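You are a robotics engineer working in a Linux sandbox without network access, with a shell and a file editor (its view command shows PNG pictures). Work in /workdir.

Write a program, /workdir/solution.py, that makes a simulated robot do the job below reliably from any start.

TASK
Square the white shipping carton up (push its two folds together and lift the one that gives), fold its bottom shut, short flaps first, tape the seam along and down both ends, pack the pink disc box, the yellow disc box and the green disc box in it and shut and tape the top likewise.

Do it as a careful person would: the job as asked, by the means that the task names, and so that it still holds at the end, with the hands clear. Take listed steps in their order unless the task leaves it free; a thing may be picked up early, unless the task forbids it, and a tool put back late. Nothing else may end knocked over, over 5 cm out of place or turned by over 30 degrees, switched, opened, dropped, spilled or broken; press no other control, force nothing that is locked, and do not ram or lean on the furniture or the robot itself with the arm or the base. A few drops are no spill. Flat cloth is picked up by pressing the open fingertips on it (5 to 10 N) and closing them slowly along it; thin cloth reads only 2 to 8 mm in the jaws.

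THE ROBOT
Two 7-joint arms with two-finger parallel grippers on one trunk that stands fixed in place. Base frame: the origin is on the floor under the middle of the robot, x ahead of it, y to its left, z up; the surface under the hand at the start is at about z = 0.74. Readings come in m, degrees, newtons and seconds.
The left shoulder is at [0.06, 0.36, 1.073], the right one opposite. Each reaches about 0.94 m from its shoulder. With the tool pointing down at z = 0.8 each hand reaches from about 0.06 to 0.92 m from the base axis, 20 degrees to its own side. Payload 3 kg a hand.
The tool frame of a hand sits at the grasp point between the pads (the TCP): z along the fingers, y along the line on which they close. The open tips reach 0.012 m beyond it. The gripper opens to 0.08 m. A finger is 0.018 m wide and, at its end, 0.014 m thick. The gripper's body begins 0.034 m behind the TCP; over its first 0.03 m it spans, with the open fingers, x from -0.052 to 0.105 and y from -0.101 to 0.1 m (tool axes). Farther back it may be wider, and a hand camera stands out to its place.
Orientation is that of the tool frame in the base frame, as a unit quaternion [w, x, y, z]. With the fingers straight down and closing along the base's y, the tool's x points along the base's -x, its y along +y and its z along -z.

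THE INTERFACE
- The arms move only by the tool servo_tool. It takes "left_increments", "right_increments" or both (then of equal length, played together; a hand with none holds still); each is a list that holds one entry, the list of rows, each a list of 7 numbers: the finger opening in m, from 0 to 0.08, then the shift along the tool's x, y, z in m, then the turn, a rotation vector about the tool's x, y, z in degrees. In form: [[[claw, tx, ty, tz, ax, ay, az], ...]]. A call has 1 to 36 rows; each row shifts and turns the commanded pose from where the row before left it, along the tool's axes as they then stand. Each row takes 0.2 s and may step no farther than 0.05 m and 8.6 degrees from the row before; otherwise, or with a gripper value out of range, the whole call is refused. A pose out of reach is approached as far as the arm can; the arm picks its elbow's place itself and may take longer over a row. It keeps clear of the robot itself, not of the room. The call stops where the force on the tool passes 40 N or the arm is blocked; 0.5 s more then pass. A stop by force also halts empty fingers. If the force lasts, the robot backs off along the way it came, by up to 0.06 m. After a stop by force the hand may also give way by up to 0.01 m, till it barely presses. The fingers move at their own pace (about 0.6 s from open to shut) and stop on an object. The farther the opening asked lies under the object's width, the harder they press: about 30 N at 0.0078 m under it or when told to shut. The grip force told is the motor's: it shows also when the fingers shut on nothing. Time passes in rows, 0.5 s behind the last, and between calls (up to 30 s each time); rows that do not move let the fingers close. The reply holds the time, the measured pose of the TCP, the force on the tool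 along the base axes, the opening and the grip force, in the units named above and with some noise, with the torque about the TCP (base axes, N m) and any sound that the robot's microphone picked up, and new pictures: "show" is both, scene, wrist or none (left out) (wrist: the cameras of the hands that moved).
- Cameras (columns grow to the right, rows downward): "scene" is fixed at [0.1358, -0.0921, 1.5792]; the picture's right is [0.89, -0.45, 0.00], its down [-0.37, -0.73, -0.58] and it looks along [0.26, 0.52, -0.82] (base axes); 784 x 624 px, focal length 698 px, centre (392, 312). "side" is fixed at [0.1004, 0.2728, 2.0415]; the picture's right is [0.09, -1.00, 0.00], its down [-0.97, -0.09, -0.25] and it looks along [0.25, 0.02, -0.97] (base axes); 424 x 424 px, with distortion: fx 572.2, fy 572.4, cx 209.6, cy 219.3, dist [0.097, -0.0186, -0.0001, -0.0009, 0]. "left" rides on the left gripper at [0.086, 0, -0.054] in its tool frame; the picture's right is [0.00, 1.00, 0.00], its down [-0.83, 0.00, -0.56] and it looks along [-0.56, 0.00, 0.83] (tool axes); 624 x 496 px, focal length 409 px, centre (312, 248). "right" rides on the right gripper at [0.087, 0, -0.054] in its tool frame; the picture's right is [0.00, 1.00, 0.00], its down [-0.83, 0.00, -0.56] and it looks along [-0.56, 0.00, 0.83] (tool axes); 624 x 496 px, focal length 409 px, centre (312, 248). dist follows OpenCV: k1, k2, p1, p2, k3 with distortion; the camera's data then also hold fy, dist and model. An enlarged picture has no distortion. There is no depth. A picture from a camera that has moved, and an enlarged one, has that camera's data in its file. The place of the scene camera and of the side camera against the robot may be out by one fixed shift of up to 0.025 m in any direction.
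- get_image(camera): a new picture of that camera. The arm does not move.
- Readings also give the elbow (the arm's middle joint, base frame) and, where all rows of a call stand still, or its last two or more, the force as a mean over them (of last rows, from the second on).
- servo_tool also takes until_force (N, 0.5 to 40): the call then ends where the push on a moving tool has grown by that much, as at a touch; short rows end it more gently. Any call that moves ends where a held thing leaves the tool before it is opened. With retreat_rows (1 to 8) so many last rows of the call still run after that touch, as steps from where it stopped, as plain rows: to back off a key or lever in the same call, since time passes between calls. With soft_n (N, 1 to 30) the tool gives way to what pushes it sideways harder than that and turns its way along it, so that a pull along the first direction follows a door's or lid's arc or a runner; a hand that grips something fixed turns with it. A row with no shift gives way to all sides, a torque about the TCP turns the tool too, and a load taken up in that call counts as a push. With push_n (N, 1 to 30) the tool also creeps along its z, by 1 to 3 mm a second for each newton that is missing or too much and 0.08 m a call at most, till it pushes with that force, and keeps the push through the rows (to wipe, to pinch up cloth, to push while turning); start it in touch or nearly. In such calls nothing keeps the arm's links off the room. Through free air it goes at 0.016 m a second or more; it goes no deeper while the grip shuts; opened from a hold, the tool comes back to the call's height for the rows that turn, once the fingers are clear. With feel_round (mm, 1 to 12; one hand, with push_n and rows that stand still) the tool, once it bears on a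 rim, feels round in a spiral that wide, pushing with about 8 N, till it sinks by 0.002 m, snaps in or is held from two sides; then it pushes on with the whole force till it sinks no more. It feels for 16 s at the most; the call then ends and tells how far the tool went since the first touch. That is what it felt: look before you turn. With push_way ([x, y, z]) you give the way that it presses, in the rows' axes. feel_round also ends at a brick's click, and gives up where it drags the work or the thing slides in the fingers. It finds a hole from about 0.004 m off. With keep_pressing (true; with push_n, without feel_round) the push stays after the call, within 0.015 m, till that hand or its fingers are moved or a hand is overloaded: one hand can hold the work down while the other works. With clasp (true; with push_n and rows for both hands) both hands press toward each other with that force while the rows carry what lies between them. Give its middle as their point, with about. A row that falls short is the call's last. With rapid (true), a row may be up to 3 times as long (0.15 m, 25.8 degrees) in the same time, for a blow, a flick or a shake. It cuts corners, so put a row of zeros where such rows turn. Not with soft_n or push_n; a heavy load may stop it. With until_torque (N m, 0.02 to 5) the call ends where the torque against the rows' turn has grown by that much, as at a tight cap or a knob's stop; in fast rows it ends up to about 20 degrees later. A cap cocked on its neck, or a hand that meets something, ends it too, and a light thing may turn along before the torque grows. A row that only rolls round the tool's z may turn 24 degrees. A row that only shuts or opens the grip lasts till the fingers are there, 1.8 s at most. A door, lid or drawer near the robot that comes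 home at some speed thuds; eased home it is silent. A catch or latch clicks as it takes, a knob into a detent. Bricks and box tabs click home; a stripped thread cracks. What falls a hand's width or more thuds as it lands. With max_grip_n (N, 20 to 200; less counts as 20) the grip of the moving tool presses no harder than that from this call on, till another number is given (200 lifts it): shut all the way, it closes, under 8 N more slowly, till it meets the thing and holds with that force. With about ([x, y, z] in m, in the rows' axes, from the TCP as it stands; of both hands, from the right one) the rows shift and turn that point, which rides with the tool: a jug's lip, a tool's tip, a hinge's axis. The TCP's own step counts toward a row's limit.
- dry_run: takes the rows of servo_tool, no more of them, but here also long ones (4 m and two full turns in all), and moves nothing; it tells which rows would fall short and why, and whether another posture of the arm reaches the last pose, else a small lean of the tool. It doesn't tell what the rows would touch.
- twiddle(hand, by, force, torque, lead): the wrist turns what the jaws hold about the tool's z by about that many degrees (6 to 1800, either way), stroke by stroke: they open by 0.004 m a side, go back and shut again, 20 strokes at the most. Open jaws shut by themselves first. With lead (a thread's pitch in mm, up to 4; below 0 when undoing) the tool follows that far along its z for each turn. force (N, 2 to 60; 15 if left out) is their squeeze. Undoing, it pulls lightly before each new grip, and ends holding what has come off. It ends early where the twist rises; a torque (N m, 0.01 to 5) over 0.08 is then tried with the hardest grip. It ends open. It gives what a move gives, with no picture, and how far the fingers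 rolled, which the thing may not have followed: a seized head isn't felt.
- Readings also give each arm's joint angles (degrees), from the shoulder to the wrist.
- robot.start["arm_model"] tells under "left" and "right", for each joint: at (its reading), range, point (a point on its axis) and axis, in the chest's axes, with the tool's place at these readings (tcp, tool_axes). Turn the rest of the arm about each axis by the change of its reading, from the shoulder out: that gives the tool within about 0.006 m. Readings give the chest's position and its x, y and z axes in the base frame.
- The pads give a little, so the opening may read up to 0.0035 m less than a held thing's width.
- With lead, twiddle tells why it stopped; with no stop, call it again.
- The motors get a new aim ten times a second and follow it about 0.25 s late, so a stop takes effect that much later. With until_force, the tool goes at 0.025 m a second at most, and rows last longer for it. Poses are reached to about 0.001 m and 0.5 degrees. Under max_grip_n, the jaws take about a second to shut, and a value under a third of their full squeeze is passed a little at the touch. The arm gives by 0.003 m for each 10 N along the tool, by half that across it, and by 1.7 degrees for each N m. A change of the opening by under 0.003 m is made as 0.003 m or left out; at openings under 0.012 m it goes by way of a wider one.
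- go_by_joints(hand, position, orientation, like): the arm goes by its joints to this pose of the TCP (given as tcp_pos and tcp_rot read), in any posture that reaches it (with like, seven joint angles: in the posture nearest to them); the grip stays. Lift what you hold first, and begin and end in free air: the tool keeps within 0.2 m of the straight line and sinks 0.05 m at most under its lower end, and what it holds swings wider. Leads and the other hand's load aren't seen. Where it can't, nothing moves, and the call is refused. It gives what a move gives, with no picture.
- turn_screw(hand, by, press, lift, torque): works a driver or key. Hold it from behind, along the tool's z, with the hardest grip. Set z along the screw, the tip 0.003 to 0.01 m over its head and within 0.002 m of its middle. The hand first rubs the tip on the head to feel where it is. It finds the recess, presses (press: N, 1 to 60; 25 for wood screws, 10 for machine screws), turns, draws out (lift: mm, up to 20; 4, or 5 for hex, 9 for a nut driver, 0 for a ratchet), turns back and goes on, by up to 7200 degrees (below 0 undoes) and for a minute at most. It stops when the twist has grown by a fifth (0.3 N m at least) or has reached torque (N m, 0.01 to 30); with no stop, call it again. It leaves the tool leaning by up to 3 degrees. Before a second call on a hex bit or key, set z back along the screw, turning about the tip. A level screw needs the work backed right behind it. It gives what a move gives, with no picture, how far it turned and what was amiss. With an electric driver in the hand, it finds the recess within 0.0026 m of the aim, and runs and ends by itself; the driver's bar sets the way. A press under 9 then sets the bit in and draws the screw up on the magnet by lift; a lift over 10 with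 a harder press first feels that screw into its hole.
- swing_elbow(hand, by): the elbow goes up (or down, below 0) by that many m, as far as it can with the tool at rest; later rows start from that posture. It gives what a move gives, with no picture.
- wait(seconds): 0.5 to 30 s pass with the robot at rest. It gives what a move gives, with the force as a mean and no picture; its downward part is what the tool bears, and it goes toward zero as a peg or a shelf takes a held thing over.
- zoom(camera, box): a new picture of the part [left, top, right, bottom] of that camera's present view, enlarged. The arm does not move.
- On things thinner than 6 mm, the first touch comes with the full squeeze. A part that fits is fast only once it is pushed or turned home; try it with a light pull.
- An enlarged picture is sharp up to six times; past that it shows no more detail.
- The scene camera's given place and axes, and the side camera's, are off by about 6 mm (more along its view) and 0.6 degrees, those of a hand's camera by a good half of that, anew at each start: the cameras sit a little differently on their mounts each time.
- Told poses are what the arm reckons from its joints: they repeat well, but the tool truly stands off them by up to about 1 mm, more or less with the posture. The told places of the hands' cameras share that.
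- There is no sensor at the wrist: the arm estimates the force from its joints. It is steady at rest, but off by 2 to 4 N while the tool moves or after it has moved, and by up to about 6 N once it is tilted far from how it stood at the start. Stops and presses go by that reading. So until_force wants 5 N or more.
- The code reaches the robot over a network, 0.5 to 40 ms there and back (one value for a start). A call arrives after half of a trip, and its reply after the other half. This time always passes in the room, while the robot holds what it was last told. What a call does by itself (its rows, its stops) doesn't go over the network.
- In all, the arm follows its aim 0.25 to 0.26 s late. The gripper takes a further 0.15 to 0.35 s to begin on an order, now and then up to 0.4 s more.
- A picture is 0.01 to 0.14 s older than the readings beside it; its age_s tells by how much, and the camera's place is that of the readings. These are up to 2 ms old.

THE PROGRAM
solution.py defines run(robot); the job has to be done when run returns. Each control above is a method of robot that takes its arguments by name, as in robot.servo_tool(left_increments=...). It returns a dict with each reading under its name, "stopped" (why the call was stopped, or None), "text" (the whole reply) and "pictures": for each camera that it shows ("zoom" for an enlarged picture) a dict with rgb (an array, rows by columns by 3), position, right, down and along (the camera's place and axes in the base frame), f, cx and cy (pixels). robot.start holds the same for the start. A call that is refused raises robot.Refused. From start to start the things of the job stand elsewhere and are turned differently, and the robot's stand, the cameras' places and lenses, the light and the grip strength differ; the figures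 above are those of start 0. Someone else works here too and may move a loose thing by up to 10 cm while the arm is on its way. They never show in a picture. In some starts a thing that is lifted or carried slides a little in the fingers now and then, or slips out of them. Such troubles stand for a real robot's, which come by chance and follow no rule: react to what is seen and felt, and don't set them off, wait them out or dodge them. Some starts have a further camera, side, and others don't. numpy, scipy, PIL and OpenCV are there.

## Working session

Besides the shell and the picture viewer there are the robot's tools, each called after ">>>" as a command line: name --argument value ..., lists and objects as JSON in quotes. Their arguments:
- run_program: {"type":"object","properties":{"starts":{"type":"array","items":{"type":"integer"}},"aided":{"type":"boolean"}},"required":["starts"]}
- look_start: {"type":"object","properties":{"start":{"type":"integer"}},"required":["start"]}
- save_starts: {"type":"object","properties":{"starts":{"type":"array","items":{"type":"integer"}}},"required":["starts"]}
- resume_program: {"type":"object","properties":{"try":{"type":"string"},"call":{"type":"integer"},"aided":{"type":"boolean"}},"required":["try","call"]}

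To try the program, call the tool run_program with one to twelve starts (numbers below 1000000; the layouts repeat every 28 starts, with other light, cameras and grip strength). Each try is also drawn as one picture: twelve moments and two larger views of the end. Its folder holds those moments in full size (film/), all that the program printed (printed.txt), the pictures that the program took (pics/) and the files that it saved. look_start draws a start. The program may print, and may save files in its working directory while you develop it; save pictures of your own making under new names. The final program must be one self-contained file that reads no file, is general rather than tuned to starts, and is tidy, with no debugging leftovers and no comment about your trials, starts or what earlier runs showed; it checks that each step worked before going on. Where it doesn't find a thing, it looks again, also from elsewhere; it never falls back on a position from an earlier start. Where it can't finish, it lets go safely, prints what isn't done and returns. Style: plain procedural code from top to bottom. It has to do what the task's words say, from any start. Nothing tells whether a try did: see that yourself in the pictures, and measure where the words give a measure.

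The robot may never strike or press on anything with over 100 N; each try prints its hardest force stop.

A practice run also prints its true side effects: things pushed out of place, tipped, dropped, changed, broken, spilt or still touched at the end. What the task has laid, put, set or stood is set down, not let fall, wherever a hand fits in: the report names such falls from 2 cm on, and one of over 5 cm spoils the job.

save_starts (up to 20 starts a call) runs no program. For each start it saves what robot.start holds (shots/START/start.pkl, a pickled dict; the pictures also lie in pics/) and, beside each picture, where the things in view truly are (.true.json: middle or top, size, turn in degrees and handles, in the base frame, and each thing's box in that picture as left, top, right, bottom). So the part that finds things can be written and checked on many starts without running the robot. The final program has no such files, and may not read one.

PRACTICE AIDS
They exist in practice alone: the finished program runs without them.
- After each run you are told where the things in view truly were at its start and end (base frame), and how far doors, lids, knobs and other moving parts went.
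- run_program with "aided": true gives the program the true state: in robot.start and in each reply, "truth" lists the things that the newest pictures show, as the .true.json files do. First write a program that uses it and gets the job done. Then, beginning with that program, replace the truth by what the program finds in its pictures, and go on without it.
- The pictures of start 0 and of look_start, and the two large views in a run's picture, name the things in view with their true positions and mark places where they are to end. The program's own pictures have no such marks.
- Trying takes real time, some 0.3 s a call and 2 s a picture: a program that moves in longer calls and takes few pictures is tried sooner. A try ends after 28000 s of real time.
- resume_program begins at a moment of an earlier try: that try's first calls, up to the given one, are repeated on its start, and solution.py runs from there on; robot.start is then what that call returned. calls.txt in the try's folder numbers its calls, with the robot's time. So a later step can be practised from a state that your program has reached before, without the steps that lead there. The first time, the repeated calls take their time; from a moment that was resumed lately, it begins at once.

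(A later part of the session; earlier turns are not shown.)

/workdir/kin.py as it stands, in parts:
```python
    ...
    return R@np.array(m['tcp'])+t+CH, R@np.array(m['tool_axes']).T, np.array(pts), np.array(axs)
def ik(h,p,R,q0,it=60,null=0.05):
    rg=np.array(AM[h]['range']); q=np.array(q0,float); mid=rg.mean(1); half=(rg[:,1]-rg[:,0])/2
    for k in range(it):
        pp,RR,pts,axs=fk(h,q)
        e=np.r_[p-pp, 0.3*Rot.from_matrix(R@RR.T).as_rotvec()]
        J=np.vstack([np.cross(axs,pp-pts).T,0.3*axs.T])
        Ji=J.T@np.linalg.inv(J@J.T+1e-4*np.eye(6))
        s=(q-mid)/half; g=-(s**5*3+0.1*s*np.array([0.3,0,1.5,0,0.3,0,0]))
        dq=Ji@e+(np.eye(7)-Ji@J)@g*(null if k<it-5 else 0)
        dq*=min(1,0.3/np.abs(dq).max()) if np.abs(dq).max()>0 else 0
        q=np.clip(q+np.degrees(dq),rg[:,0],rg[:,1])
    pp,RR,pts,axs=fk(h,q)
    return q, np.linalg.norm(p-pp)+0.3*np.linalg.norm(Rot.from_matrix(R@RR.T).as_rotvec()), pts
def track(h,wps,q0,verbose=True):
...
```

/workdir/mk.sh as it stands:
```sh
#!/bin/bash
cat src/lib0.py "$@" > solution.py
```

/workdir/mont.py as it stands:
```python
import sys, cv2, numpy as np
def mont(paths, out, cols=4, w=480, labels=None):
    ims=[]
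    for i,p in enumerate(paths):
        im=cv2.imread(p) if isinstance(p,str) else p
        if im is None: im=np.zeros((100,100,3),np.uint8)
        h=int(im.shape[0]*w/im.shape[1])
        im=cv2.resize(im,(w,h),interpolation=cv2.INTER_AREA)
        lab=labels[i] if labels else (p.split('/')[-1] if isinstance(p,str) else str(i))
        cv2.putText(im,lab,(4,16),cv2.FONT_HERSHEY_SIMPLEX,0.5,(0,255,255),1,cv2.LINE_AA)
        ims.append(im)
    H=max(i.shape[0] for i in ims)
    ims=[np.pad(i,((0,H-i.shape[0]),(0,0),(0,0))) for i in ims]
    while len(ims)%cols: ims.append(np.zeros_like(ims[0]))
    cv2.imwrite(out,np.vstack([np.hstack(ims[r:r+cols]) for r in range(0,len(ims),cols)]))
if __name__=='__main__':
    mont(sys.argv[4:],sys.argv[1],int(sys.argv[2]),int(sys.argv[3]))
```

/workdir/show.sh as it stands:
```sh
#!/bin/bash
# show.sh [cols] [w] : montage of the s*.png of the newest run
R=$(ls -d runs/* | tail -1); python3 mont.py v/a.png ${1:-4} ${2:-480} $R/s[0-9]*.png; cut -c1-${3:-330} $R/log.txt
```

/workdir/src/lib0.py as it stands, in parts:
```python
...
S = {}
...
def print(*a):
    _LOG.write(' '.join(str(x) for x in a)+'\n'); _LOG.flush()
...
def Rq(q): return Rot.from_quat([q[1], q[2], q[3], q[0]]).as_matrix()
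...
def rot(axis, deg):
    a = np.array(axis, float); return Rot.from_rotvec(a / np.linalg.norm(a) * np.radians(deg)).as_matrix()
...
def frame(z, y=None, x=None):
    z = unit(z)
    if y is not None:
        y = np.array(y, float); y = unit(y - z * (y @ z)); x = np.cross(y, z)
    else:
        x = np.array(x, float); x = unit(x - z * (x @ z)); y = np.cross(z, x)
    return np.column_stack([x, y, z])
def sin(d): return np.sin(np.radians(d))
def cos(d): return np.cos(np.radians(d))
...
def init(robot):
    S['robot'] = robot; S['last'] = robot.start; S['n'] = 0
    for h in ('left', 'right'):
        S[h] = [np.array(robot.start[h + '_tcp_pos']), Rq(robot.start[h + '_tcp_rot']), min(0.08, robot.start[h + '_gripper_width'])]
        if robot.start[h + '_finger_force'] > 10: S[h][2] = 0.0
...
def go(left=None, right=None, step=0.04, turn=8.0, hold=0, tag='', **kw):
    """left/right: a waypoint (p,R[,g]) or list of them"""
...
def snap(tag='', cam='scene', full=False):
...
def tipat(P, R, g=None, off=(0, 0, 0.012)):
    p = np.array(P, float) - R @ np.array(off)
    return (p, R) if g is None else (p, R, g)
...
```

>>> run_program --starts '[22]' --aided true

```text
start 22: the program ran to its end; ended at 41 s after 26 calls; force stops 0; side effects: none; picture: runs/015_start22/film.png
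truly, at the start (base frame, m): white shipping carton middle [0.57, 0.19, 0.741], turned -90.0 degrees; disc box middle [0.439, 0.422, 0.778], turned 115.0 degrees; white shipping carton inside top [0.525, 0.19, 0.813], turned -90.0 degrees; disc box middle [0.542, 0.429, 0.778], turned 42.0 degrees; disc box middle [0.754, 0.37, 0.778], turned 150.0 degrees; white shipping carton back bottom flap middle [0.485, 0.05, 0.75], turned to 0.0 degrees (shut 90.0, open 0.0); white shipping carton right bottom flap middle [0.488, 0.02, 0.744], turned to -0.0 degrees (shut 90.0, open 0.0); white shipping carton back wall middle [0.57, 0.05, 0.75], turned to 178.0 degrees (shut 90.0, open 0.0); white shipping carton right wall middle [0.57, 0.02, 0.744], turned to 2.0 degrees (shut 90.0, open 0.0); white shipping carton back top flap middle [0.655, 0.05, 0.75], turned to 0.0 degrees (shut 90.0, open 0.0); white shipping carton right top flap middle [0.652, 0.02, 0.744], turned to -0.0 degrees (shut 90.0, open 0.0); red tape gun middle [0.589, -0.186, 0.769], turned 10.0 degrees; white shipping carton front bottom flap middle [0.485, 0.19, 0.741], turned to 0.0 degrees (shut 90.0, open 0.0); white shipping carton left bottom flap middle [0.488, 0.22, 0.747], turned to 0.0 degrees (shut 90.0, open 0.0); white shipping carton left wall middle [0.57, 0.22, 0.747], turned to 2.0 degrees (shut 90.0, open 0.0); white shipping carton front top flap middle [0.655, 0.19, 0.741], turned to 0.0 degrees (shut 90.0, open 0.0)
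truly, at the end (base frame, m): disc box middle [0.439, 0.422, 0.778], turned 115.0 degrees; white shipping carton inside top [0.525, 0.084, 0.865], turned -90.0 degrees; disc box middle [0.542, 0.429, 0.778], turned 42.0 degrees; disc box middle [0.754, 0.37, 0.778], turned 150.0 degrees; white shipping carton left wall middle [0.569, 0.126, 0.916], turned to 58.7 degrees (shut 90.0, open 0.0); white shipping carton back wall middle [0.57, 0.002, 0.83], turned to 121.3 degrees (shut 90.0, open 0.0); red tape gun middle [0.591, -0.218, 0.769], turned 15.0 degrees; white shipping carton left top flap middle [0.651, 0.126, 0.916], turned to 0.0 degrees (shut 90.0, open 0.0); white shipping carton left bottom flap middle [0.487, 0.125, 0.916], turned to 0.0 degrees (shut 90.0, open 0.0); white shipping carton right wall middle [0.57, 0.022, 0.741], turned to 58.7 degrees (shut 90.0, open 0.0); white shipping carton back bottom flap middle [0.485, 0.002, 0.83], turned to 0.0 degrees (shut 90.0, open 0.0); white shipping carton back top flap middle [0.656, 0.003, 0.83], turned to 0.0 degrees (shut 90.0, open 0.0); white shipping carton right bottom flap middle [0.488, 0.021, 0.741], turned to -0.0 degrees (shut 90.0, open 0.0); white shipping carton right top flap middle [0.652, 0.022, 0.741], turned to -0.0 degrees (shut 90.0, open 0.0); white shipping carton front top flap middle [0.655, 0.146, 0.828], turned to 0.1 degrees (shut 90.0, open 0.0); white shipping carton front bottom flap middle [0.484, 0.145, 0.828], turned to 0.0 degrees (shut 90.0, open 0.0)
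truly, parts that move: white shipping carton back bottom flap turns from 90 (shut) to 0 (open) degrees: 0 at the start, 0 to 0 on the way, 0 at the end; white shipping carton right bottom flap turns from 90 (shut) to 0 (open) degrees: -0 at the start, -0 to -0 on the way, -0 at the end; white shipping carton back wall turns from 90 (shut) to 0 (open) degrees: 178 at the start, 53.7 to 178 on the way, 121.3 at the end; white shipping carton right wall turns from 90 (shut) to 0 (open) degrees: 2 at the start, 2 to 126.3 on the way, 58.7 at the end; white shipping carton back top flap turns from 90 (shut) to 0 (open) degrees: 0 at the start, 0 to 0 on the way, 0 at the end; white shipping carton right top flap turns from 90 (shut) to 0 (open) degrees: -0 at the start, -0 to -0 on the way, -0 at the end; white shipping carton front bottom flap turns from 90 (shut) to 0 (open) degrees: 0 at the start, 0 to 0 on the way, 0 at the end; white shipping carton left bottom flap turns from 90 (shut) to 0 (open) degrees: 0 at the start, 0 to 0 on the way, 0 at the end
```

```bash
cd /workdir; ./show.sh 4 400 260
```

```text
[over] t=3.0 | L p=570,320,990 e=0,0,1 F=0,0,0 q=-4,0,8,132,0,49,95 el=14,35,139 | R p=570,-80,940 e=0,0,0 F=0,-1,2 q=23,15,6,119,-2,46,-60 el=21,-29,136
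[down] t=7.6 | L p=570,299,753 e=0,0,0 F=0,0,0 q=2,31,4,132,-7,18,102 el=29,35,130 | R p=570,-70,752 e=0,0,-1 F=1,0,1 q=26,38,3,117,-5,26,-57 el=29,-24,127
[[2.   0.   0.02]] t=10.8 | L p=570,299,753 e=0,10,1 F=-1,22,3 q=3,31,3,132,-7,18,103 el=29,34,130 | R p=571,-60,753 e=1,-11,0 F=-1,-24,6 q=27,39,3,115,-5,27,-56 el=29,-24,127
   <a2> lw=2 rw=2
[[6.    0.    0.028]] t=12.4 | L p=570,299,753 e=0,14,0 F=0,31,2 q=4,31,3,132,-7,18,103 el=29,34,130 | R p=571,-59,760 e=1,-15,-3 F=0,-31,2 q=27,38,3,115,-5,28,-56 el=29,-24,127
   <a6> lw=5 rw=5
[[12.     0.     0.022]] t=13.8 | L p=570,300,753 e=1,12,0 F=-1,25,2 q=3,31,3,132,-7,18,103 el=29,34,130 | R p=571,-57,776 e=1,-12,-1 F=0,-27,4 q=27,36,3,115,-5,30,-56 el=28,-24,128
   <a12> lw=11 rw=11
[[2.0e+01 0.0e+00 1.6e-02]] t=15.1 | L p=570,299,753 e=0,8,0 F=0,19,1 q=3,31,3,132,-7,18,102 el=29,34,130 | R p=572,-50,797 e=2,-7,1 F=1,-18,6 q=27,34,4,116,-4,32,-56 el=27,-24,129
   <a20> lw=23 rw=23
[[4.5e+01 2.5e+01 1.0e-02]] t=17.9 | L p=571,279,839 e=1,4,2 F=1,11,2 q=3,18,5,134,-4,28,102 el=24,34,135 | R p=571,-51,796 e=1,-5,0 F=1,-13,4 q=27,34,4,116,-4,31,-56 el=27,-24,129
   <a45> lw=49 rw=49
[[8.e+01 5.e+01 6.e-03]] t=20.6 | L p=570,228,906 e=0,3,1 F=0,8,1 q=2,11,12,133,10,35,95 el=20,34,137 | R p=571,-40,819 e=1,-3,2 F=-1,-11,4 q=25,31,7,117,-2,31,-57 el=27,-25,130
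   <a80> lw=84 rw=84
[[1.22e+02 6.50e+01 3.00e-03]] t=23.8 | L p=570,186,928 e=0,0,1 F=3,3,2 q=-7,11,19,131,49,42,63 el=20,35,137 | R p=570,5,862 e=0,0,0 F=2,-3,2 q=15,29,19,117,12,27,-69 el=27,-28,131
   <a122> lw=126 rw=126
[[9.5e+01 7.2e+01 2.0e-03]] t=26.1 | L p=570,161,944 e=0,1,1 F=0,4,3 q=8,10,13,127,-2,43,113 el=19,32,137 | R p=570,-49,799 e=0,-1,0 F=0,-6,0 q=0,36,30,123,21,16,-87 el=30,-32,129
   <a95> lw=97 rw=97
[[ 8.0e+01  7.2e+01 -5.0e-03]] t=27.9 | L p=569,164,944 e=-1,0,1 F=0,2,4 q=8,10,13,127,-3,44,113 el=19,32,137 | R p=573,-60,780 e=3,1,16 F=-2,0,24 q=8,36,21,122,20,15,-85 el=30,-30,128
   <a80> lw=84 rw=84
   <free> lw=59 rw=59
   <free10> lw=59 rw=59
```

View /workdir/v/a.png

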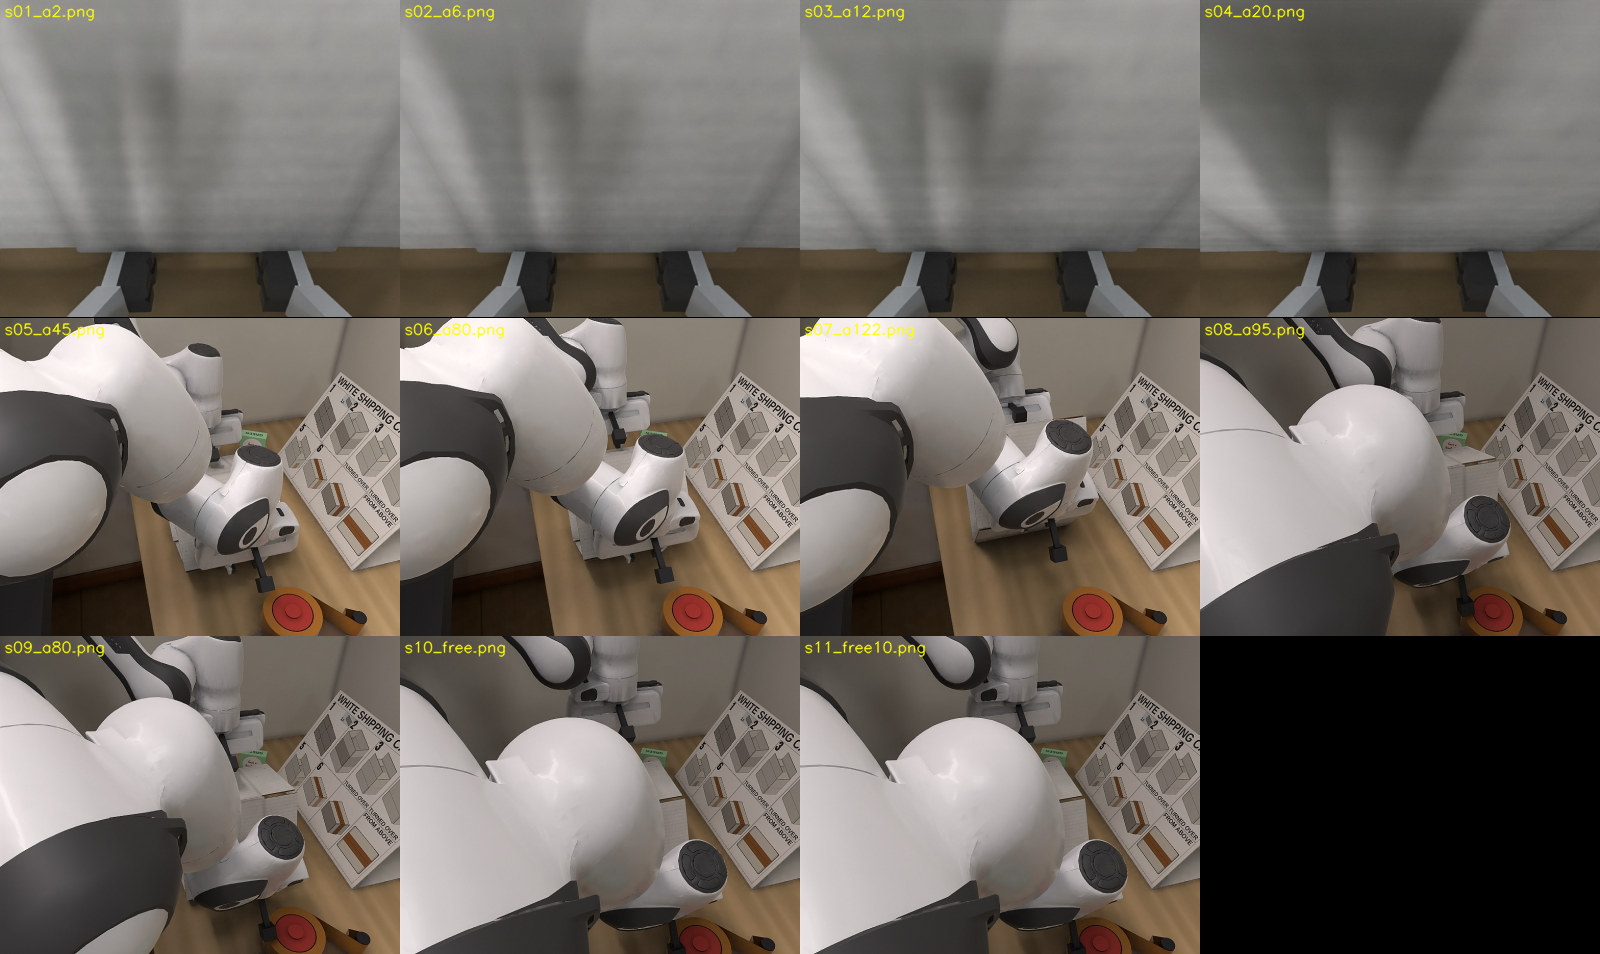

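```bash
cd /workdir; cat > src/e5.py <<'EOF'
def run(robot):
    print(robot.start['text'])
    init(robot); snap('a','side'); snap('b','scene')
EOF
./mk.sh src/e5.py
```

```text
(no output)
```

>>> resume_program --try "014_start22" --call 12 --aided true

```text
start 22: the program ran to its end; ended at 21 s after 2 calls; force stops 0; side effects: order is still touched; order right is still touched; order left is still touched; picture: runs/016_start22/film.png
truly, at the start (base frame, m): white shipping carton middle [0.57, 0.19, 0.741], turned -90.0 degrees; disc box middle [0.439, 0.422, 0.778], turned 115.0 degrees; white shipping carton inside top [0.525, 0.19, 0.813], turned -90.0 degrees; disc box middle [0.542, 0.429, 0.778], turned 42.0 degrees; disc box middle [0.754, 0.37, 0.778], turned 150.0 degrees; white shipping carton back bottom flap middle [0.485, 0.05, 0.75], turned to 0.0 degrees (shut 90.0, open 0.0); white shipping carton right bottom flap middle [0.488, 0.02, 0.744], turned to -0.0 degrees (shut 90.0, open 0.0); white shipping carton back wall middle [0.57, 0.05, 0.75], turned to 178.0 degrees (shut 90.0, open 0.0); white shipping carton right wall middle [0.57, 0.02, 0.744], turned to 2.0 degrees (shut 90.0, open 0.0); white shipping carton back top flap middle [0.655, 0.05, 0.75], turned to 0.0 degrees (shut 90.0, open 0.0); white shipping carton right top flap middle [0.652, 0.02, 0.744], turned to -0.0 degrees (shut 90.0, open 0.0); red tape gun middle [0.589, -0.186, 0.769], turned 10.0 degrees; white shipping carton front bottom flap middle [0.485, 0.19, 0.741], turned to 0.0 degrees (shut 90.0, open 0.0); white shipping carton left bottom flap middle [0.488, 0.22, 0.747], turned to 0.0 degrees (shut 90.0, open 0.0);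 white shipping carton left wall middle [0.57, 0.22, 0.747], turned to 2.0 degrees (shut 90.0, open 0.0); white shipping carton front top flap middle [0.655, 0.19, 0.741], turned to 0.0 degrees (shut 90.0, open 0.0)
truly, at the end (base frame, m): white shipping carton middle [0.572, 0.158, 0.745], turned -90.0 degrees; disc box middle [0.439, 0.422, 0.778], turned 115.0 degrees; white shipping carton inside top [0.527, 0.156, 0.817], turned -90.0 degrees; disc box middle [0.542, 0.429, 0.778], turned 42.0 degrees; disc box middle [0.754, 0.37, 0.778], turned 150.0 degrees; white shipping carton left wall middle [0.572, 0.207, 0.798], turned to 43.7 degrees (shut 90.0, open 0.0); white shipping carton right wall middle [0.572, 0.005, 0.789], turned to 43.7 degrees (shut 90.0, open 0.0); white shipping carton back wall middle [0.572, 0.054, 0.842], turned to 136.3 degrees (shut 90.0, open 0.0); white shipping carton left bottom flap middle [0.49, 0.207, 0.798], turned to 0.0 degrees (shut 90.0, open 0.0); white shipping carton left top flap middle [0.654, 0.207, 0.798], turned to 0.0 degrees (shut 90.0, open 0.0); white shipping carton right top flap middle [0.654, 0.005, 0.789], turned to -0.0 degrees (shut 90.0, open 0.0); white shipping carton right bottom flap middle [0.49, 0.005, 0.789], turned to -0.0 degrees (shut 90.0, open 0.0); white shipping carton back top flap middle [0.657, 0.054, 0.842], turned to 0.0 degrees (shut 90.0, open 0.0); white shipping carton back bottom flap middle [0.487, 0.054, 0.842], turned to 0.0 degrees (shut 90.0, open 0.0); white shipping carton front bottom flap middle [0.486, 0.158, 0.746], turned to 1.3 degrees (shut 90.0, open 0.0); white shipping carton front top flap middle [0.657, 0.158, 0.745], turned to 0.3 degrees (shut 90.0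, open 0.0)
truly, parts that move: white shipping carton back bottom flap turns from 90 (shut) to 0 (open) degrees: 0 at the start, 0 to 0 on the way, 0 at the end; white shipping carton right bottom flap turns from 90 (shut) to 0 (open) degrees: -0 at the start, -0 to -0 on the way, -0 at the end; white shipping carton back wall turns from 90 (shut) to 0 (open) degrees: 178 at the start, 136.3 to 178 on the way, 136.3 at the end; white shipping carton right wall turns from 90 (shut) to 0 (open) degrees: 2 at the start, 2 to 43.7 on the way, 43.7 at the end; white shipping carton back top flap turns from 90 (shut) to 0 (open) degrees: 0 at the start, 0 to 0 on the way, 0 at the end; white shipping carton right top flap turns from 90 (shut) to 0 (open) degrees: -0 at the start, -0 to -0 on the way, -0 at the end; white shipping carton front bottom flap turns from 90 (shut) to 0 (open) degrees: 0 at the start, 0 to 1.3 on the way, 1.3 at the end; white shipping carton left bottom flap turns from 90 (shut) to 0 (open) degrees: 0 at the start, 0 to 0 on the way, 0 at the end
```

```bash
cd /workdir; ./show.sh 2 600 200
```

```text
time_s: 21.3
left_tcp_pos: [0.5715, 0.2717, 0.7558]
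left_tcp_rot: [0.13, 0.696, -0.694, 0.13]
left_ft_force: [0.7, 2.0, -0.7]
left_torque: [0.05, 0.02, -0.15]
left_gripper_width: 0.04
left_finger_force: 0.1
left_joint angles: [-27.0, 36.6, 31.2, 131.6, 11.4, 16.6, 78.2]
left_elbow: [0.298, 0.433, 1.2851]
right_tcp_pos: [0.5722, -0.0571, 0.8435]
right_tcp_rot: [0.001, 0.707, -0.707, 0.0]
right_ft_force: [0.0, -3.1, 0.7]
right_torque: [0.04, 0.26, -0.02]
right_gripper_width: 0.04
right_finger_force: 0.1
right_joint angles: [25.6, 27.4, 5.1, 117.3, -4.1, 35.6, -56.6]
right_elbow: [0.254, -0.2589, 1.3161]
left joints allow a turn about the tool's z of: [340.0, -70.0]
right joints allow a turn about the tool's z of: [210.0, -180.0]
the left forearm leant on something, up to 40 N
chest position: [0.0002, -0.0006, 1.0729]
chest axes: [[1.0, 0.0, -0.0002], [0.0, 1.0, 0.0005], [0.0002, -0.0005, 1.0]]
stops so far: 1
stopped in row 9 (left hand): the arm was blocked (forearm on something outside); the commanded pose is now the measured one
   <a> lw=44 rw=44 | C [0.572, 0.158, 0.745] yaw -90.0 tilt 2 [0.74, 0.75]
   <b> lw=44 rw=44 | C [0.572, 0.158, 0.745] yaw -90.0 tilt 2 [0.74, 0.75]
```

View /workdir/v/a.png

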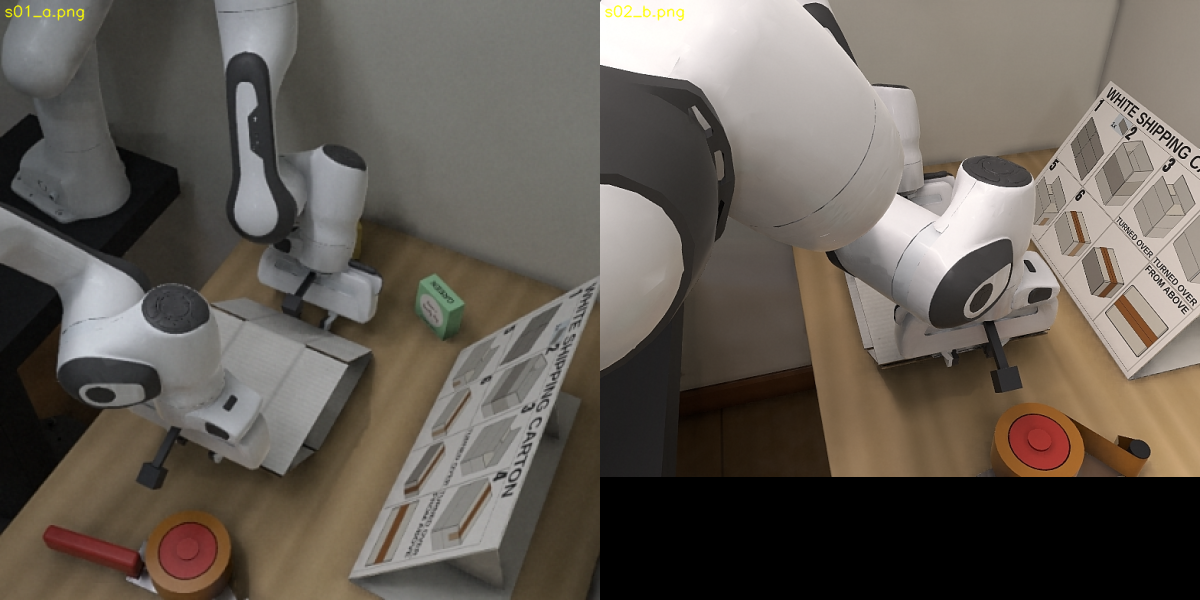

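```bash
cd /workdir; cat > src/e4.py <<'EOF'
def run(robot):
    init(robot); S['watch']=('C',); S['joints']=1
    C = np.array([0.57,0.19,0.74]); u = -Y; w = X
    PL = C - 0.1*u; PR = C + 0.24*u; A = C + 0.1*u
    RL = RR = frame(-Z, x=u)
    go((PL - 0.03*u + 0.25*Z, RL, 0.04), (PR + 0.03*u + 0.2*Z, RR, 0.04))
    go(tipat(PL - 0.02*u + 0.02*Z, RL), tipat(PR + 0.02*u + 0.02*Z, RR), step=0.02)
    go([tipat(PL - 0.02*u + .0005*Z, RL),tipat(PL - 0.009*u + .0005*Z, RL)], tipat(PR + 0.02*u + .001*Z, RR), step=0.005)
    def poses(th,rho,pre,sh):
        a=A-sh*u
        pl=a-(0.2*cos(rho)-pre/2)*u+(0.2*sin(rho)+0.004)*Z; pr=a+(0.14*cos(th-rho)-pre/2)*u+(0.14*sin(th-rho)+0.003)*Z
        tl=max(0,th-rho-22); tr=max(0,rho-48)
        return tipat(pl,frame(-Z*cos(tl)+u*sin(tl),x=u),off=(0.009,0,0.0085)), tipat(pr,frame(-Z*cos(tr)-u*sin(tr),x=u),off=(-0.009,0,0.005))
    def arc(keys,tag,hold=2):
        keys=np.array(keys,float); ps=[]
        for a,b in zip(keys,keys[1:]):
            n=int(np.ceil(max(abs(b-a)*[1/4,1/3,300,100]))); ps+=[poses(*(a+(b-a)*i/n)) for i in range(1,n+1)]
        go([p[0] for p in ps],[p[1] for p in ps],hold=hold,tag=tag); snap(tag,'side')
    go(*poses(2,0,0,0),step=0.005)
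    arc([(2,0,0.0,0),(2,0,0.02,0),(6,0,0.026,0),(12,0,0.022,0),(20,0,0.016,0),(45,25,0.01,0),(90,53,0.004,0)],'a90',5)
    arc([(90,53,0.004,0),(122,65,0.003,0)],'a122',5)
    for k in range(3):
        S['last']=r=robot.wait(seconds=6); print(r['left_ft_force'],r['right_ft_force'])
    arc([(122,65,0.003,0),(160,80,0.0,0)],'a160',5)
    for k in range(2):
        S['last']=r=robot.wait(seconds=3); print(r['left_ft_force'],r['right_ft_force'])
    arc([(160,80,0.0,0),(130,70,0.002,0.03)],'a130',5)
    arc([(130,70,0.002,0.03),(105,72,0.002,0.06)],'a105',5)
    arc([(105,72,0.002,0.06),(85,72,0.0,0.06)],'a85',5)
    go((S['left'][0]-0.03*u+0.05*Z,None),(S['right'][0]+0.03*u+0.03*Z,None),step=0.006,tag='off'); snap('free','side')
    robot.wait(seconds=20); snap('free10','side')
EOF
./mk.sh src/e4.py
```

```text
(no output)
```

>>> run_program --starts '[22]' --aided true

```text
start 22: the program ran to its end; ended at 79 s after 26 calls; force stops 2, the hardest at 48 N; side effects: none; picture: runs/017_start22/film.png
truly, at the start (base frame, m): white shipping carton middle [0.57, 0.19, 0.741], turned -90.0 degrees; disc box middle [0.439, 0.422, 0.778], turned 115.0 degrees; white shipping carton inside top [0.525, 0.19, 0.813], turned -90.0 degrees; disc box middle [0.542, 0.429, 0.778], turned 42.0 degrees; disc box middle [0.754, 0.37, 0.778], turned 150.0 degrees; white shipping carton back bottom flap middle [0.485, 0.05, 0.75], turned to 0.0 degrees (shut 90.0, open 0.0); white shipping carton right bottom flap middle [0.488, 0.02, 0.744], turned to -0.0 degrees (shut 90.0, open 0.0); white shipping carton back wall middle [0.57, 0.05, 0.75], turned to 178.0 degrees (shut 90.0, open 0.0); white shipping carton right wall middle [0.57, 0.02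, 0.744], turned to 2.0 degrees (shut 90.0, open 0.0); white shipping carton back top flap middle [0.655, 0.05, 0.75], turned to 0.0 degrees (shut 90.0, open 0.0); white shipping carton right top flap middle [0.652, 0.02, 0.744], turned to -0.0 degrees (shut 90.0, open 0.0); red tape gun middle [0.589, -0.186, 0.769], turned 10.0 degrees; white shipping carton front bottom flap middle [0.485, 0.19, 0.741], turned to 0.0 degrees (shut 90.0, open 0.0); white shipping carton left bottom flap middle [0.488, 0.22, 0.747], turned to 0.0 degrees (shut 90.0, open 0.0); white shipping carton left wall middle [0.57, 0.22, 0.747], turned to 2.0 degrees (shut 90.0, open 0.0); white shipping carton front top flap middle [0.655, 0.19, 0.741], turned to 0.0 degrees (shut 90.0, open 0.0)
truly, at the end (base frame, m): white shipping carton middle [0.568, 0.173, 0.84], turned -90.0 degrees; disc box middle [0.439, 0.422, 0.778], turned 115.0 degrees; disc box middle [0.542, 0.429, 0.778], turned 42.0 degrees; disc box middle [0.754, 0.37, 0.778], turned 150.0 degrees; white shipping carton back wall middle [0.568, 0.03, 0.841], turned to 103.5 degrees (shut 90.0, open 0.0); white shipping carton back top flap middle [0.653, 0.03, 0.841], turned to 0.0 degrees (shut 90.0, open 0.0); white shipping carton back bottom flap middle [0.482, 0.03, 0.841], turned to 0.0 degrees (shut 90.0, open 0.0); white shipping carton right wall middle [0.568, 0.078, 0.741], turned to 76.5 degrees (shut 90.0, open 0.0); white shipping carton left wall middle [0.568, 0.125, 0.939], turned to 76.5 degrees (shut 90.0, open 0.0); white shipping carton right top flap middle [0.65, 0.078, 0.742], turned to 0.1 degrees (shut 90.0, open 0.0); white shipping carton right bottom flap middle [0.486, 0.078, 0.742],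 turned to 0.4 degrees (shut 90.0, open 0.0); white shipping carton left top flap middle [0.65, 0.124, 0.939], turned to 0.0 degrees (shut 90.0, open 0.0); white shipping carton left bottom flap middle [0.486, 0.125, 0.939], turned to 0.0 degrees (shut 90.0, open 0.0); red tape gun middle [0.589, -0.186, 0.769], turned 10.0 degrees; white shipping carton front top flap middle [0.654, 0.173, 0.84], turned to 0.1 degrees (shut 90.0, open 0.0); white shipping carton front bottom flap middle [0.483, 0.173, 0.84], turned to 0.0 degrees (shut 90.0, open 0.0)
truly, parts that move: white shipping carton back bottom flap turns from 90 (shut) to 0 (open) degrees: 0 at the start, 0 to 0 on the way, 0 at the end; white shipping carton right bottom flap turns from 90 (shut) to 0 (open) degrees: -0 at the start, -0 to 0.4 on the way, 0.4 at the end; white shipping carton back wall turns from 90 (shut) to 0 (open) degrees: 178 at the start, 45 to 178 on the way, 103.5 at the end; white shipping carton right wall turns from 90 (shut) to 0 (open) degrees: 2 at the start, 2 to 135 on the way, 76.5 at the end; white shipping carton back top flap turns from 90 (shut) to 0 (open) degrees: 0 at the start, 0 to 0 on the way, 0 at the end; white shipping carton right top flap turns from 90 (shut) to 0 (open) degrees: -0 at the start, -0 to 0.1 on the way, 0.1 at the end; white shipping carton front bottom flap turns from 90 (shut) to 0 (open) degrees: 0 at the start, 0 to 0 on the way, 0 at the end; white shipping carton left bottom flap turns from 90 (shut) to 0 (open) degrees: 0 at the start, 0 to 0 on the way, 0 at the end
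```

```bash
cd /workdir; ./show.sh 4 400 260
```

```text
[a90] t=17.4 | L p=570,221,910 e=0,2,1 F=1,5,-1 q=-2,10,15,133,21,35,86 el=20,34,137 | R p=571,-31,833 e=1,-2,2 F=1,-7,4 q=23,30,9,117,1,31,-60 el=26,-26,131
   <a90> lw=94 rw=94 | C [0.57, 0.149, 0.821] yaw -90.0 tilt 53 [0.74, 0.902]
[a122] t=20.5 | L p=570,185,928 e=0,0,1 F=2,2,0 q=-8,11,21,132,49,42,63 el=20,35,137 | R p=570,5,863 e=0,0,0 F=-1,-2,0 q=16,29,19,117,12,27,-69 el=26,-27,131
   <a122> lw=127 rw=127 | C [0.57, 0.13, 0.832] yaw -90.0 tilt 66 [0.74, 0.924]
[1.1, 2.1, -0.5] [-1.4, -2.0, 0.3]
[1.1, 2.1, -0.8] [-1.5, -2.0, 0.4]
[1.1, 2.0, -1.0] [-1.5, -2.1, 0.5]
[a160] t=42.1 | L p=575,172,943 e=0,0,0 F=2,2,1 q=-16,13,26,129,63,51,51 el=21,37,136 | R p=575,21,866 e=0,0,0 F=0,-3,-2 q=6,32,29,117,23,22,-80 el=28,-30,131
     !! stopped in row 8 (right hand): the force on the tool passed its limit at 48 N (the readings are from after the
   <a160> rw=135 lw=135 | C [0.575, 0.131, 0.844] yaw -89.0 tilt 76 [0.747, 0.941]
[2.1, 2.5, 0.6] [-0.5, -3.3, -1.0]
[2.1, 2.5, 0.6] [-0.5, -3.4, -0.9]
[a130] t=50.1 | L p=577,173,946 e=0,0,0 F=2,1,-1 q=-17,14,26,129,65,53,49 el=21,37,136 | R p=575,24,865 e=0,0,0 F=0,-2,0 q=5,33,31,117,24,21,-82 el=29,-30,130
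     !! stopped in row 2 (right hand): the force on the tool passed its limit at 46 N (the readings are from after the
   <a130> rw=135 lw=135 | C [0.575, 0.136, 0.846] yaw -90.0 tilt 78 [0.748, 0.944]
[a105] t=53.4 | L p=571,222,942 e=1,1,1 F=0,1,1 q=-6,7,19,132,13,39,93 el=18,34,138 | R p=571,22,822 e=1,-2,2 F=-1,-6,2 q=10,36,26,116,18,19,-77 el=30,-28,128
   <a105> lw=108 rw=108 | C [0.569, 0.18, 0.837] yaw -90.0 tilt 72 [0.741, 0.932]
[a85] t=56.0 | L p=571,221,945 e=1,0,2 F=-2,2,3 q=-2,7,17,130,-4,43,108 el=18,34,138 | R p=570,2,776 e=0,-2,0 F=0,-5,1 q=8,42,26,116,18,14,-80 el=32,-29,126
   <a85> lw=87 rw=87 | C [0.569, 0.181, 0.837] yaw -90.0 tilt 73 [0.742, 0.933]
[off] t=58.5 | L p=570,251,993 e=0,0,0 F=0,0,0 q=-4,1,16,130,-1,49,103 el=15,34,139 | R p=570,-26,807 e=0,0,1 F=1,-2,0 q=4,36,28,121,18,17,-82 el=30,-31,129
   <free> rw=76 lw=76 | C [0.568, 0.173, 0.84] yaw -90.0 tilt 76 [0.742, 0.937]
   <free10> rw=76 lw=76 | C [0.568, 0.173, 0.84] yaw -90.0 tilt 76 [0.742, 0.937]
```

View /workdir/v/a.png

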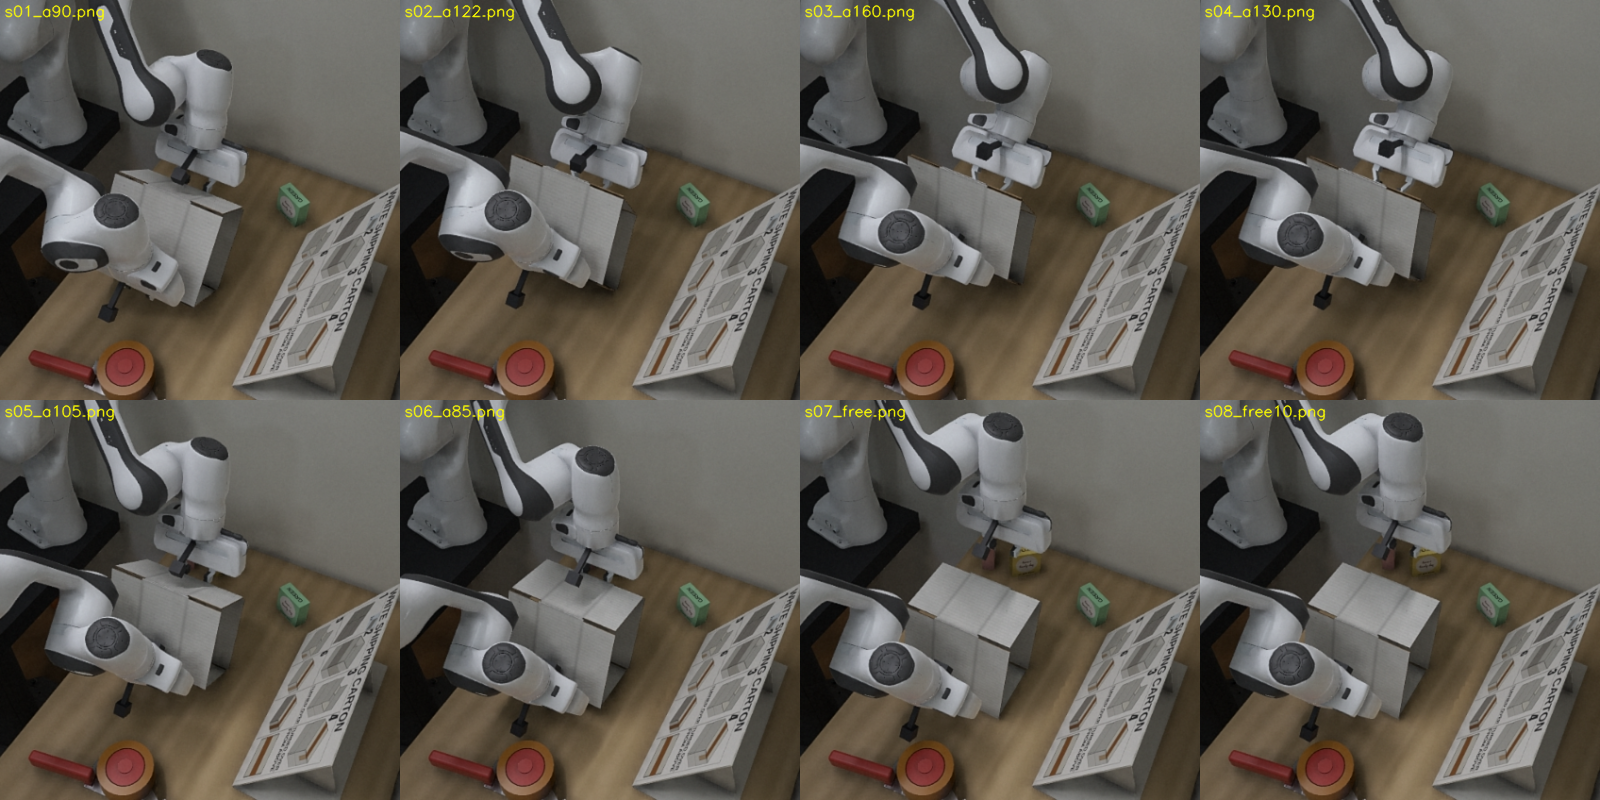

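```bash
cd /workdir; sed -i 's/def ik(h,p,R,q0,it=60,null=0.05)/def ik(h,p,R,q0,it=60,null=0.0)/' kin.py; cat > t1.py <<'EOF'
from kin import *
import kin
u=-Y; A=np.array([0.57,0.09,0.74])
def poses(th,rho,sh=0):
    a=A+sh*u
    pl=a-0.2*cos(rho)*u+0.2*sin(rho)*Z; pr=a+0.14*cos(th-rho)*u+0.14*sin(th-rho)*Z
    tl=max(0,th-rho-22); tr=max(0,rho-48)
    return (pl+.012*Z,frame(-Z*cos(tl)+u*sin(tl),x=u)),(pr+.008*Z,frame(-Z*cos(tr)-u*sin(tr),x=u))
P=[poses(*a) for a in ((45,25),(90,53),(122,65))]
print('obs L (3,18,5,134,-4,28,102) (-2,10,15,133,21,35,86) (-8,11,21,132,49,42,63)')
track('left',[p[0] for p in P],[2,31,4,132,-7,18,102])
print('obs R (27,34,4,116,-4,31,-56) (23,30,9,117,1,31,-60) (16,29,19,117,12,27,-69)')
track('right',[p[1] for p in P],[26,38,3,117,-5,26,-57])
print('obs -27,36.6,31.2,131.6,11.4,16.6,78.2')
track('left',[([0.5715, 0.2717, 0.7558],Rq([0.13, 0.696, -0.694, 0.13]))],[2,31,4,132,-7,18,102])
def clasp(c,s,psi,a,cam=1):
    e=rot(Y,psi)@Z; R=frame(-s*cos(a)*Y-sin(a)*e,x=cam*e)
    return tipat(c+s*0.07*Y,R,off=(0.009*cam,0,0.012))
for cam in (1,-1):
  for h,s,q in (('left',1,[-4,1,16,130,-1,49,103]),('right',-1,[4,36,28,121,18,17,-82])):
    print(h,cam)
    track(h,[clasp(np.array([0.55,0.12,z]),s,psi,25,cam) for psi,z in ((0,1.0),(-45,0.85),(0,0.91),(45,0.86))],q)
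EOF
python3 t1.py
```

```text
obs L (3,18,5,134,-4,28,102) (-2,10,15,133,21,35,86) (-8,11,21,132,49,42,63)
  q [3, 19, 7, 134, -5, 28, 103] err 0.0000 margin 16 maxdq 4 elbow [0.24 0.34 1.35] wrist [0.48 0.29 1.04]
  q [-5, 11, 19, 133, 20, 35, 88] err 0.0000 margin 21 maxdq 8 elbow [0.2  0.35 1.37] wrist [0.48 0.26 1.11]
  q [-12, 11, 26, 131, 48, 41, 65] err 0.0000 margin 42 maxdq 15 elbow [0.2  0.35 1.37] wrist [0.49 0.26 1.12]
obs R (27,34,4,116,-4,31,-56) (23,30,9,117,1,31,-60) (16,29,19,117,12,27,-69)
  q [28, 34, 4, 115, -4, 31, -55] err 0.0000 margin 59 maxdq 5 elbow [ 0.27 -0.24  1.29] wrist [ 0.5  -0.09  1.  ]
  q [25, 30, 8, 116, 0, 32, -58] err 0.0000 margin 58 maxdq 5 elbow [ 0.26 -0.25  1.3 ] wrist [ 0.5  -0.09  1.03]
  q [17, 29, 18, 116, 12, 27, -68] err 0.0000 margin 58 maxdq 12 elbow [ 0.26 -0.27  1.31] wrist [ 0.49 -0.08  1.05]
obs -27,36.6,31.2,131.6,11.4,16.6,78.2
  q [-27, 37, 31, 132, 11, 17, 79] err 0.0000 margin 25 maxdq 10 elbow [0.3  0.43 1.28] wrist [0.49 0.33 0.96]
left 1
  q [-11, 6, 11, 133, 72, 71, 44] err 0.0000 margin 24 maxdq 10 elbow [0.18 0.37 1.38] wrist [0.49 0.37 1.14]
  q [-12, 25, 12, 136, 99, 63, -29] err 0.0000 margin 37 maxdq 13 elbow [0.27 0.39 1.32] wrist [0.47 0.36 0.99]
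  q [-10, 18, 10, 132, 74, 66, 34] err 0.0000 margin 38 maxdq 11 elbow [0.23 0.38 1.35] wrist [0.5  0.36 1.06]
  q [-9, 34, 7, 117, 61, 82, 76] err 0.0000 margin 43 maxdq 8 elbow [0.3  0.39 1.29] wrist [0.56 0.38 0.99]
right 1
  q [-48, 97, 85, 123, -71, 29, -209] err 0.0103 margin 0 maxdq 10 elbow [ 0.33 -0.54  1.03] wrist [ 0.5  -0.18  1.02]
  q [-41, 99, 67, 108, -138, 0, -199] err 0.0383 margin 0 maxdq 17 elbow [ 0.34 -0.51  0.99] wrist [ 0.53 -0.2   0.85]
  q [-13, 61, 40, 94, -124, -33, -131] err 0.0350 margin 0 maxdq 19 elbow [ 0.37 -0.38  1.17] wrist [ 0.62 -0.18  0.94]
  q [-9, 88, 57, 58, -164, -33, -63] err 0.2568 margin 0 maxdq 15 elbow [ 0.38 -0.34  1.04] wrist [ 0.7  -0.16  0.9 ]
left -1
  q [76, 37, -85, 133, 94, 103, 119] err 0.5292 margin 0 maxdq 26 elbow [0.19 0.19 1.32] wrist [0.49 0.37 1.14]
  q [25, 27, -25, 137, 107, 77, 119] err 0.4809 margin 0 maxdq 13 elbow [0.27 0.3  1.32] wrist [0.47 0.36 0.99]
  q [21, 19, -22, 131, 80, 74, 119] err 0.4904 margin 0 maxdq 6 elbow [0.23 0.33 1.35] wrist [0.5  0.36 1.06]
  q [43, 50, -52, 114, 86, 114, 119] err 0.6828 margin 0 maxdq 8 elbow [0.31 0.22 1.24] wrist [0.58 0.38 1.  ]
right -1
  q [-40, 49, 80, 126, 47, 15, -113] err 0.0000 margin 48 maxdq 10 elbow [ 0.3  -0.46  1.27] wrist [ 0.47 -0.14  1.12]
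  q [-40, 97, 75, 129, 16, -22, -165] err 0.0000 margin 2 maxdq 10 elbow [ 0.35 -0.5   1.01] wrist [ 0.42 -0.12  0.95]
  q [-34, 59, 72, 124, 50, 11, -125] err 0.0000 margin 7 maxdq 8 elbow [ 0.34 -0.45  1.22] wrist [ 0.48 -0.13  1.04]
  q [-23, 57, 54, 112, 48, 42, -85] err 0.0000 margin 42 maxdq 7 elbow [ 0.35 -0.41  1.2 ] wrist [ 0.54 -0.16  0.98]
```

```bash
cd /workdir; cat > src/e5.py <<'EOF'
def clasp(c,s,psi,a,cam,gap,g=0.05):
    e=rot(Y,psi)@Z; R=frame(-s*cos(a)*Y-sin(a)*e,x=cam*e)
    return tipat(c+s*(0.0715+gap)*Y,R,g,off=(0.009*cam,0,0.012))
def run(robot):
    init(robot); S['joints']=1; S['watch']=('C','C inside')
    c=np.array([0.568,0.1015,0.84])
    both=lambda c,psi,gap: (clasp(c,1,psi,15,1,gap),clasp(c,-1,psi,40,-1,gap))
    go(*both(c+0.1*Z,-20,0.07),tag='pre')
    go(*both(c,-40,0.03),tag='pre',step=0.02); snap('pre','side')
    go(*both(c,-40,0.0),tag='touch',step=0.004,hold=2); snap('touch','side')
    go(*both(c,-40,-0.004),tag='sq',step=0.004,hold=3); snap('sq','side')
    for k in range(3):
        ps=[both(np.array([0.56,0.1015,0.74+0.12*sin(t)+0.1*cos(t)+0.01]),t-40,-0.004) for t in np.arange(k*30,k*30+31,5)]
        go([p[0] for p in ps],[p[1] for p in ps],hold=2,tag='turn',step=0.01); snap('turn','side')
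    c=np.array([0.56,0.1015,0.861])
    go(*both(c,50,-0.004),tag='down',step=0.003,hold=3); snap('down','side')
    go(*both(c,50,0.02),tag='open',step=0.003,hold=3); snap('open','side')
    go(*both(c+0.05*Z,30,0.06),step=0.02)
    go(([0.45,0.33,1.15],frame(-Z,x=-Y)),([0.5,-0.2,1.1],frame(-Z,x=-Y)),tag='away'); snap('free','side',full=True); snap('free')
EOF
./mk.sh src/e5.py
```

```text
(no output)
```

>>> resume_program --try "017_start22" --call 26 --aided true

```text
start 22: the program ran to its end; ended at 103 s after 21 calls; force stops 2, the hardest at 48 N; side effects: none; picture: runs/018_start22/film.png
truly, at the start (base frame, m): white shipping carton middle [0.57, 0.19, 0.741], turned -90.0 degrees; disc box middle [0.439, 0.422, 0.778], turned 115.0 degrees; white shipping carton inside top [0.525, 0.19, 0.813], turned -90.0 degrees; disc box middle [0.542, 0.429, 0.778], turned 42.0 degrees; disc box middle [0.754, 0.37, 0.778], turned 150.0 degrees; white shipping carton back bottom flap middle [0.485, 0.05, 0.75], turned to 0.0 degrees (shut 90.0, open 0.0); white shipping carton right bottom flap middle [0.488, 0.02, 0.744], turned to -0.0 degrees (shut 90.0, open 0.0); white shipping carton back wall middle [0.57, 0.05, 0.75], turned to 178.0 degrees (shut 90.0, open 0.0); white shipping carton right wall middle [0.57, 0.02, 0.744], turned to 2.0 degrees (shut 90.0, open 0.0); white shipping carton back top flap middle [0.655, 0.05, 0.75], turned to 0.0 degrees (shut 90.0, open 0.0); white shipping carton right top flap middle [0.652, 0.02, 0.744], turned to -0.0 degrees (shut 90.0, open 0.0); red tape gun middle [0.589, -0.186, 0.769], turned 10.0 degrees; white shipping carton front bottom flap middle [0.485, 0.19, 0.741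], turned to 0.0 degrees (shut 90.0, open 0.0); white shipping carton left bottom flap middle [0.488, 0.22, 0.747], turned to 0.0 degrees (shut 90.0, open 0.0); white shipping carton left wall middle [0.57, 0.22, 0.747], turned to 2.0 degrees (shut 90.0, open 0.0); white shipping carton front top flap middle [0.655, 0.19, 0.741], turned to 0.0 degrees (shut 90.0, open 0.0)
truly, at the end (base frame, m): white shipping carton middle [0.563, 0.171, 0.841], turned -80.0 degrees; disc box middle [0.439, 0.422, 0.778], turned 115.0 degrees; disc box middle [0.542, 0.429, 0.778], turned 42.0 degrees; disc box middle [0.754, 0.37, 0.778], turned 150.0 degrees; white shipping carton left bottom flap middle [0.491, 0.105, 0.941], turned to 0.0 degrees (shut 90.0, open 0.0); white shipping carton left wall middle [0.572, 0.119, 0.941], turned to 79.0 degrees (shut 90.0, open 0.0); white shipping carton back bottom flap middle [0.503, 0.015, 0.842], turned to 0.0 degrees (shut 90.0, open 0.0); red tape gun middle [0.589, -0.186, 0.769], turned 10.0 degrees; white shipping carton left top flap middle [0.653, 0.133, 0.941], turned to 0.0 degrees (shut 90.0, open 0.0); white shipping carton back wall middle [0.587, 0.029, 0.842], turned to 101.0 degrees (shut 90.0, open 0.0); white shipping carton front bottom flap middle [0.479, 0.156, 0.841], turned to 0.0 degrees (shut 90.0, open 0.0); white shipping carton back top flap middle [0.672, 0.044, 0.842], turned to 0.0 degrees (shut 90.0, open 0.0); white shipping carton front top flap middle [0.648, 0.185, 0.841], turned to 0.1 degrees (shut 90.0, open 0.0); white shipping carton right bottom flap middle [0.498, 0.067, 0.742], turned to 0.4 degrees (shut 90.0, open 0.0)
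truly, parts that move: white shipping carton back bottom flap turns from 90 (shut) to 0 (open) degrees: 0 at the start, 0 to 0 on the way, 0 at the end; white shipping carton right bottom flap turns from 90 (shut) to 0 (open) degrees: -0 at the start, -0 to 0.4 on the way, 0.4 at the end; white shipping carton back wall turns from 90 (shut) to 0 (open) degrees: 178 at the start, 45 to 178 on the way, 101 at the end; white shipping carton right wall turns from 90 (shut) to 0 (open) degrees: 2 at the start, 2 to 135 on the way, 79 at the end; white shipping carton back top flap turns from 90 (shut) to 0 (open) degrees: 0 at the start, 0 to 0 on the way, 0 at the end; white shipping carton right top flap turns from 90 (shut) to 0 (open) degrees: -0 at the start, -0 to 1.3 on the way, 1.3 at the end; white shipping carton front bottom flap turns from 90 (shut) to 0 (open) degrees: 0 at the start, 0 to 0 on the way, 0 at the end; white shipping carton left bottom flap turns from 90 (shut) to 0 (open) degrees: 0 at the start, 0 to 0 on the way, 0 at the end
```

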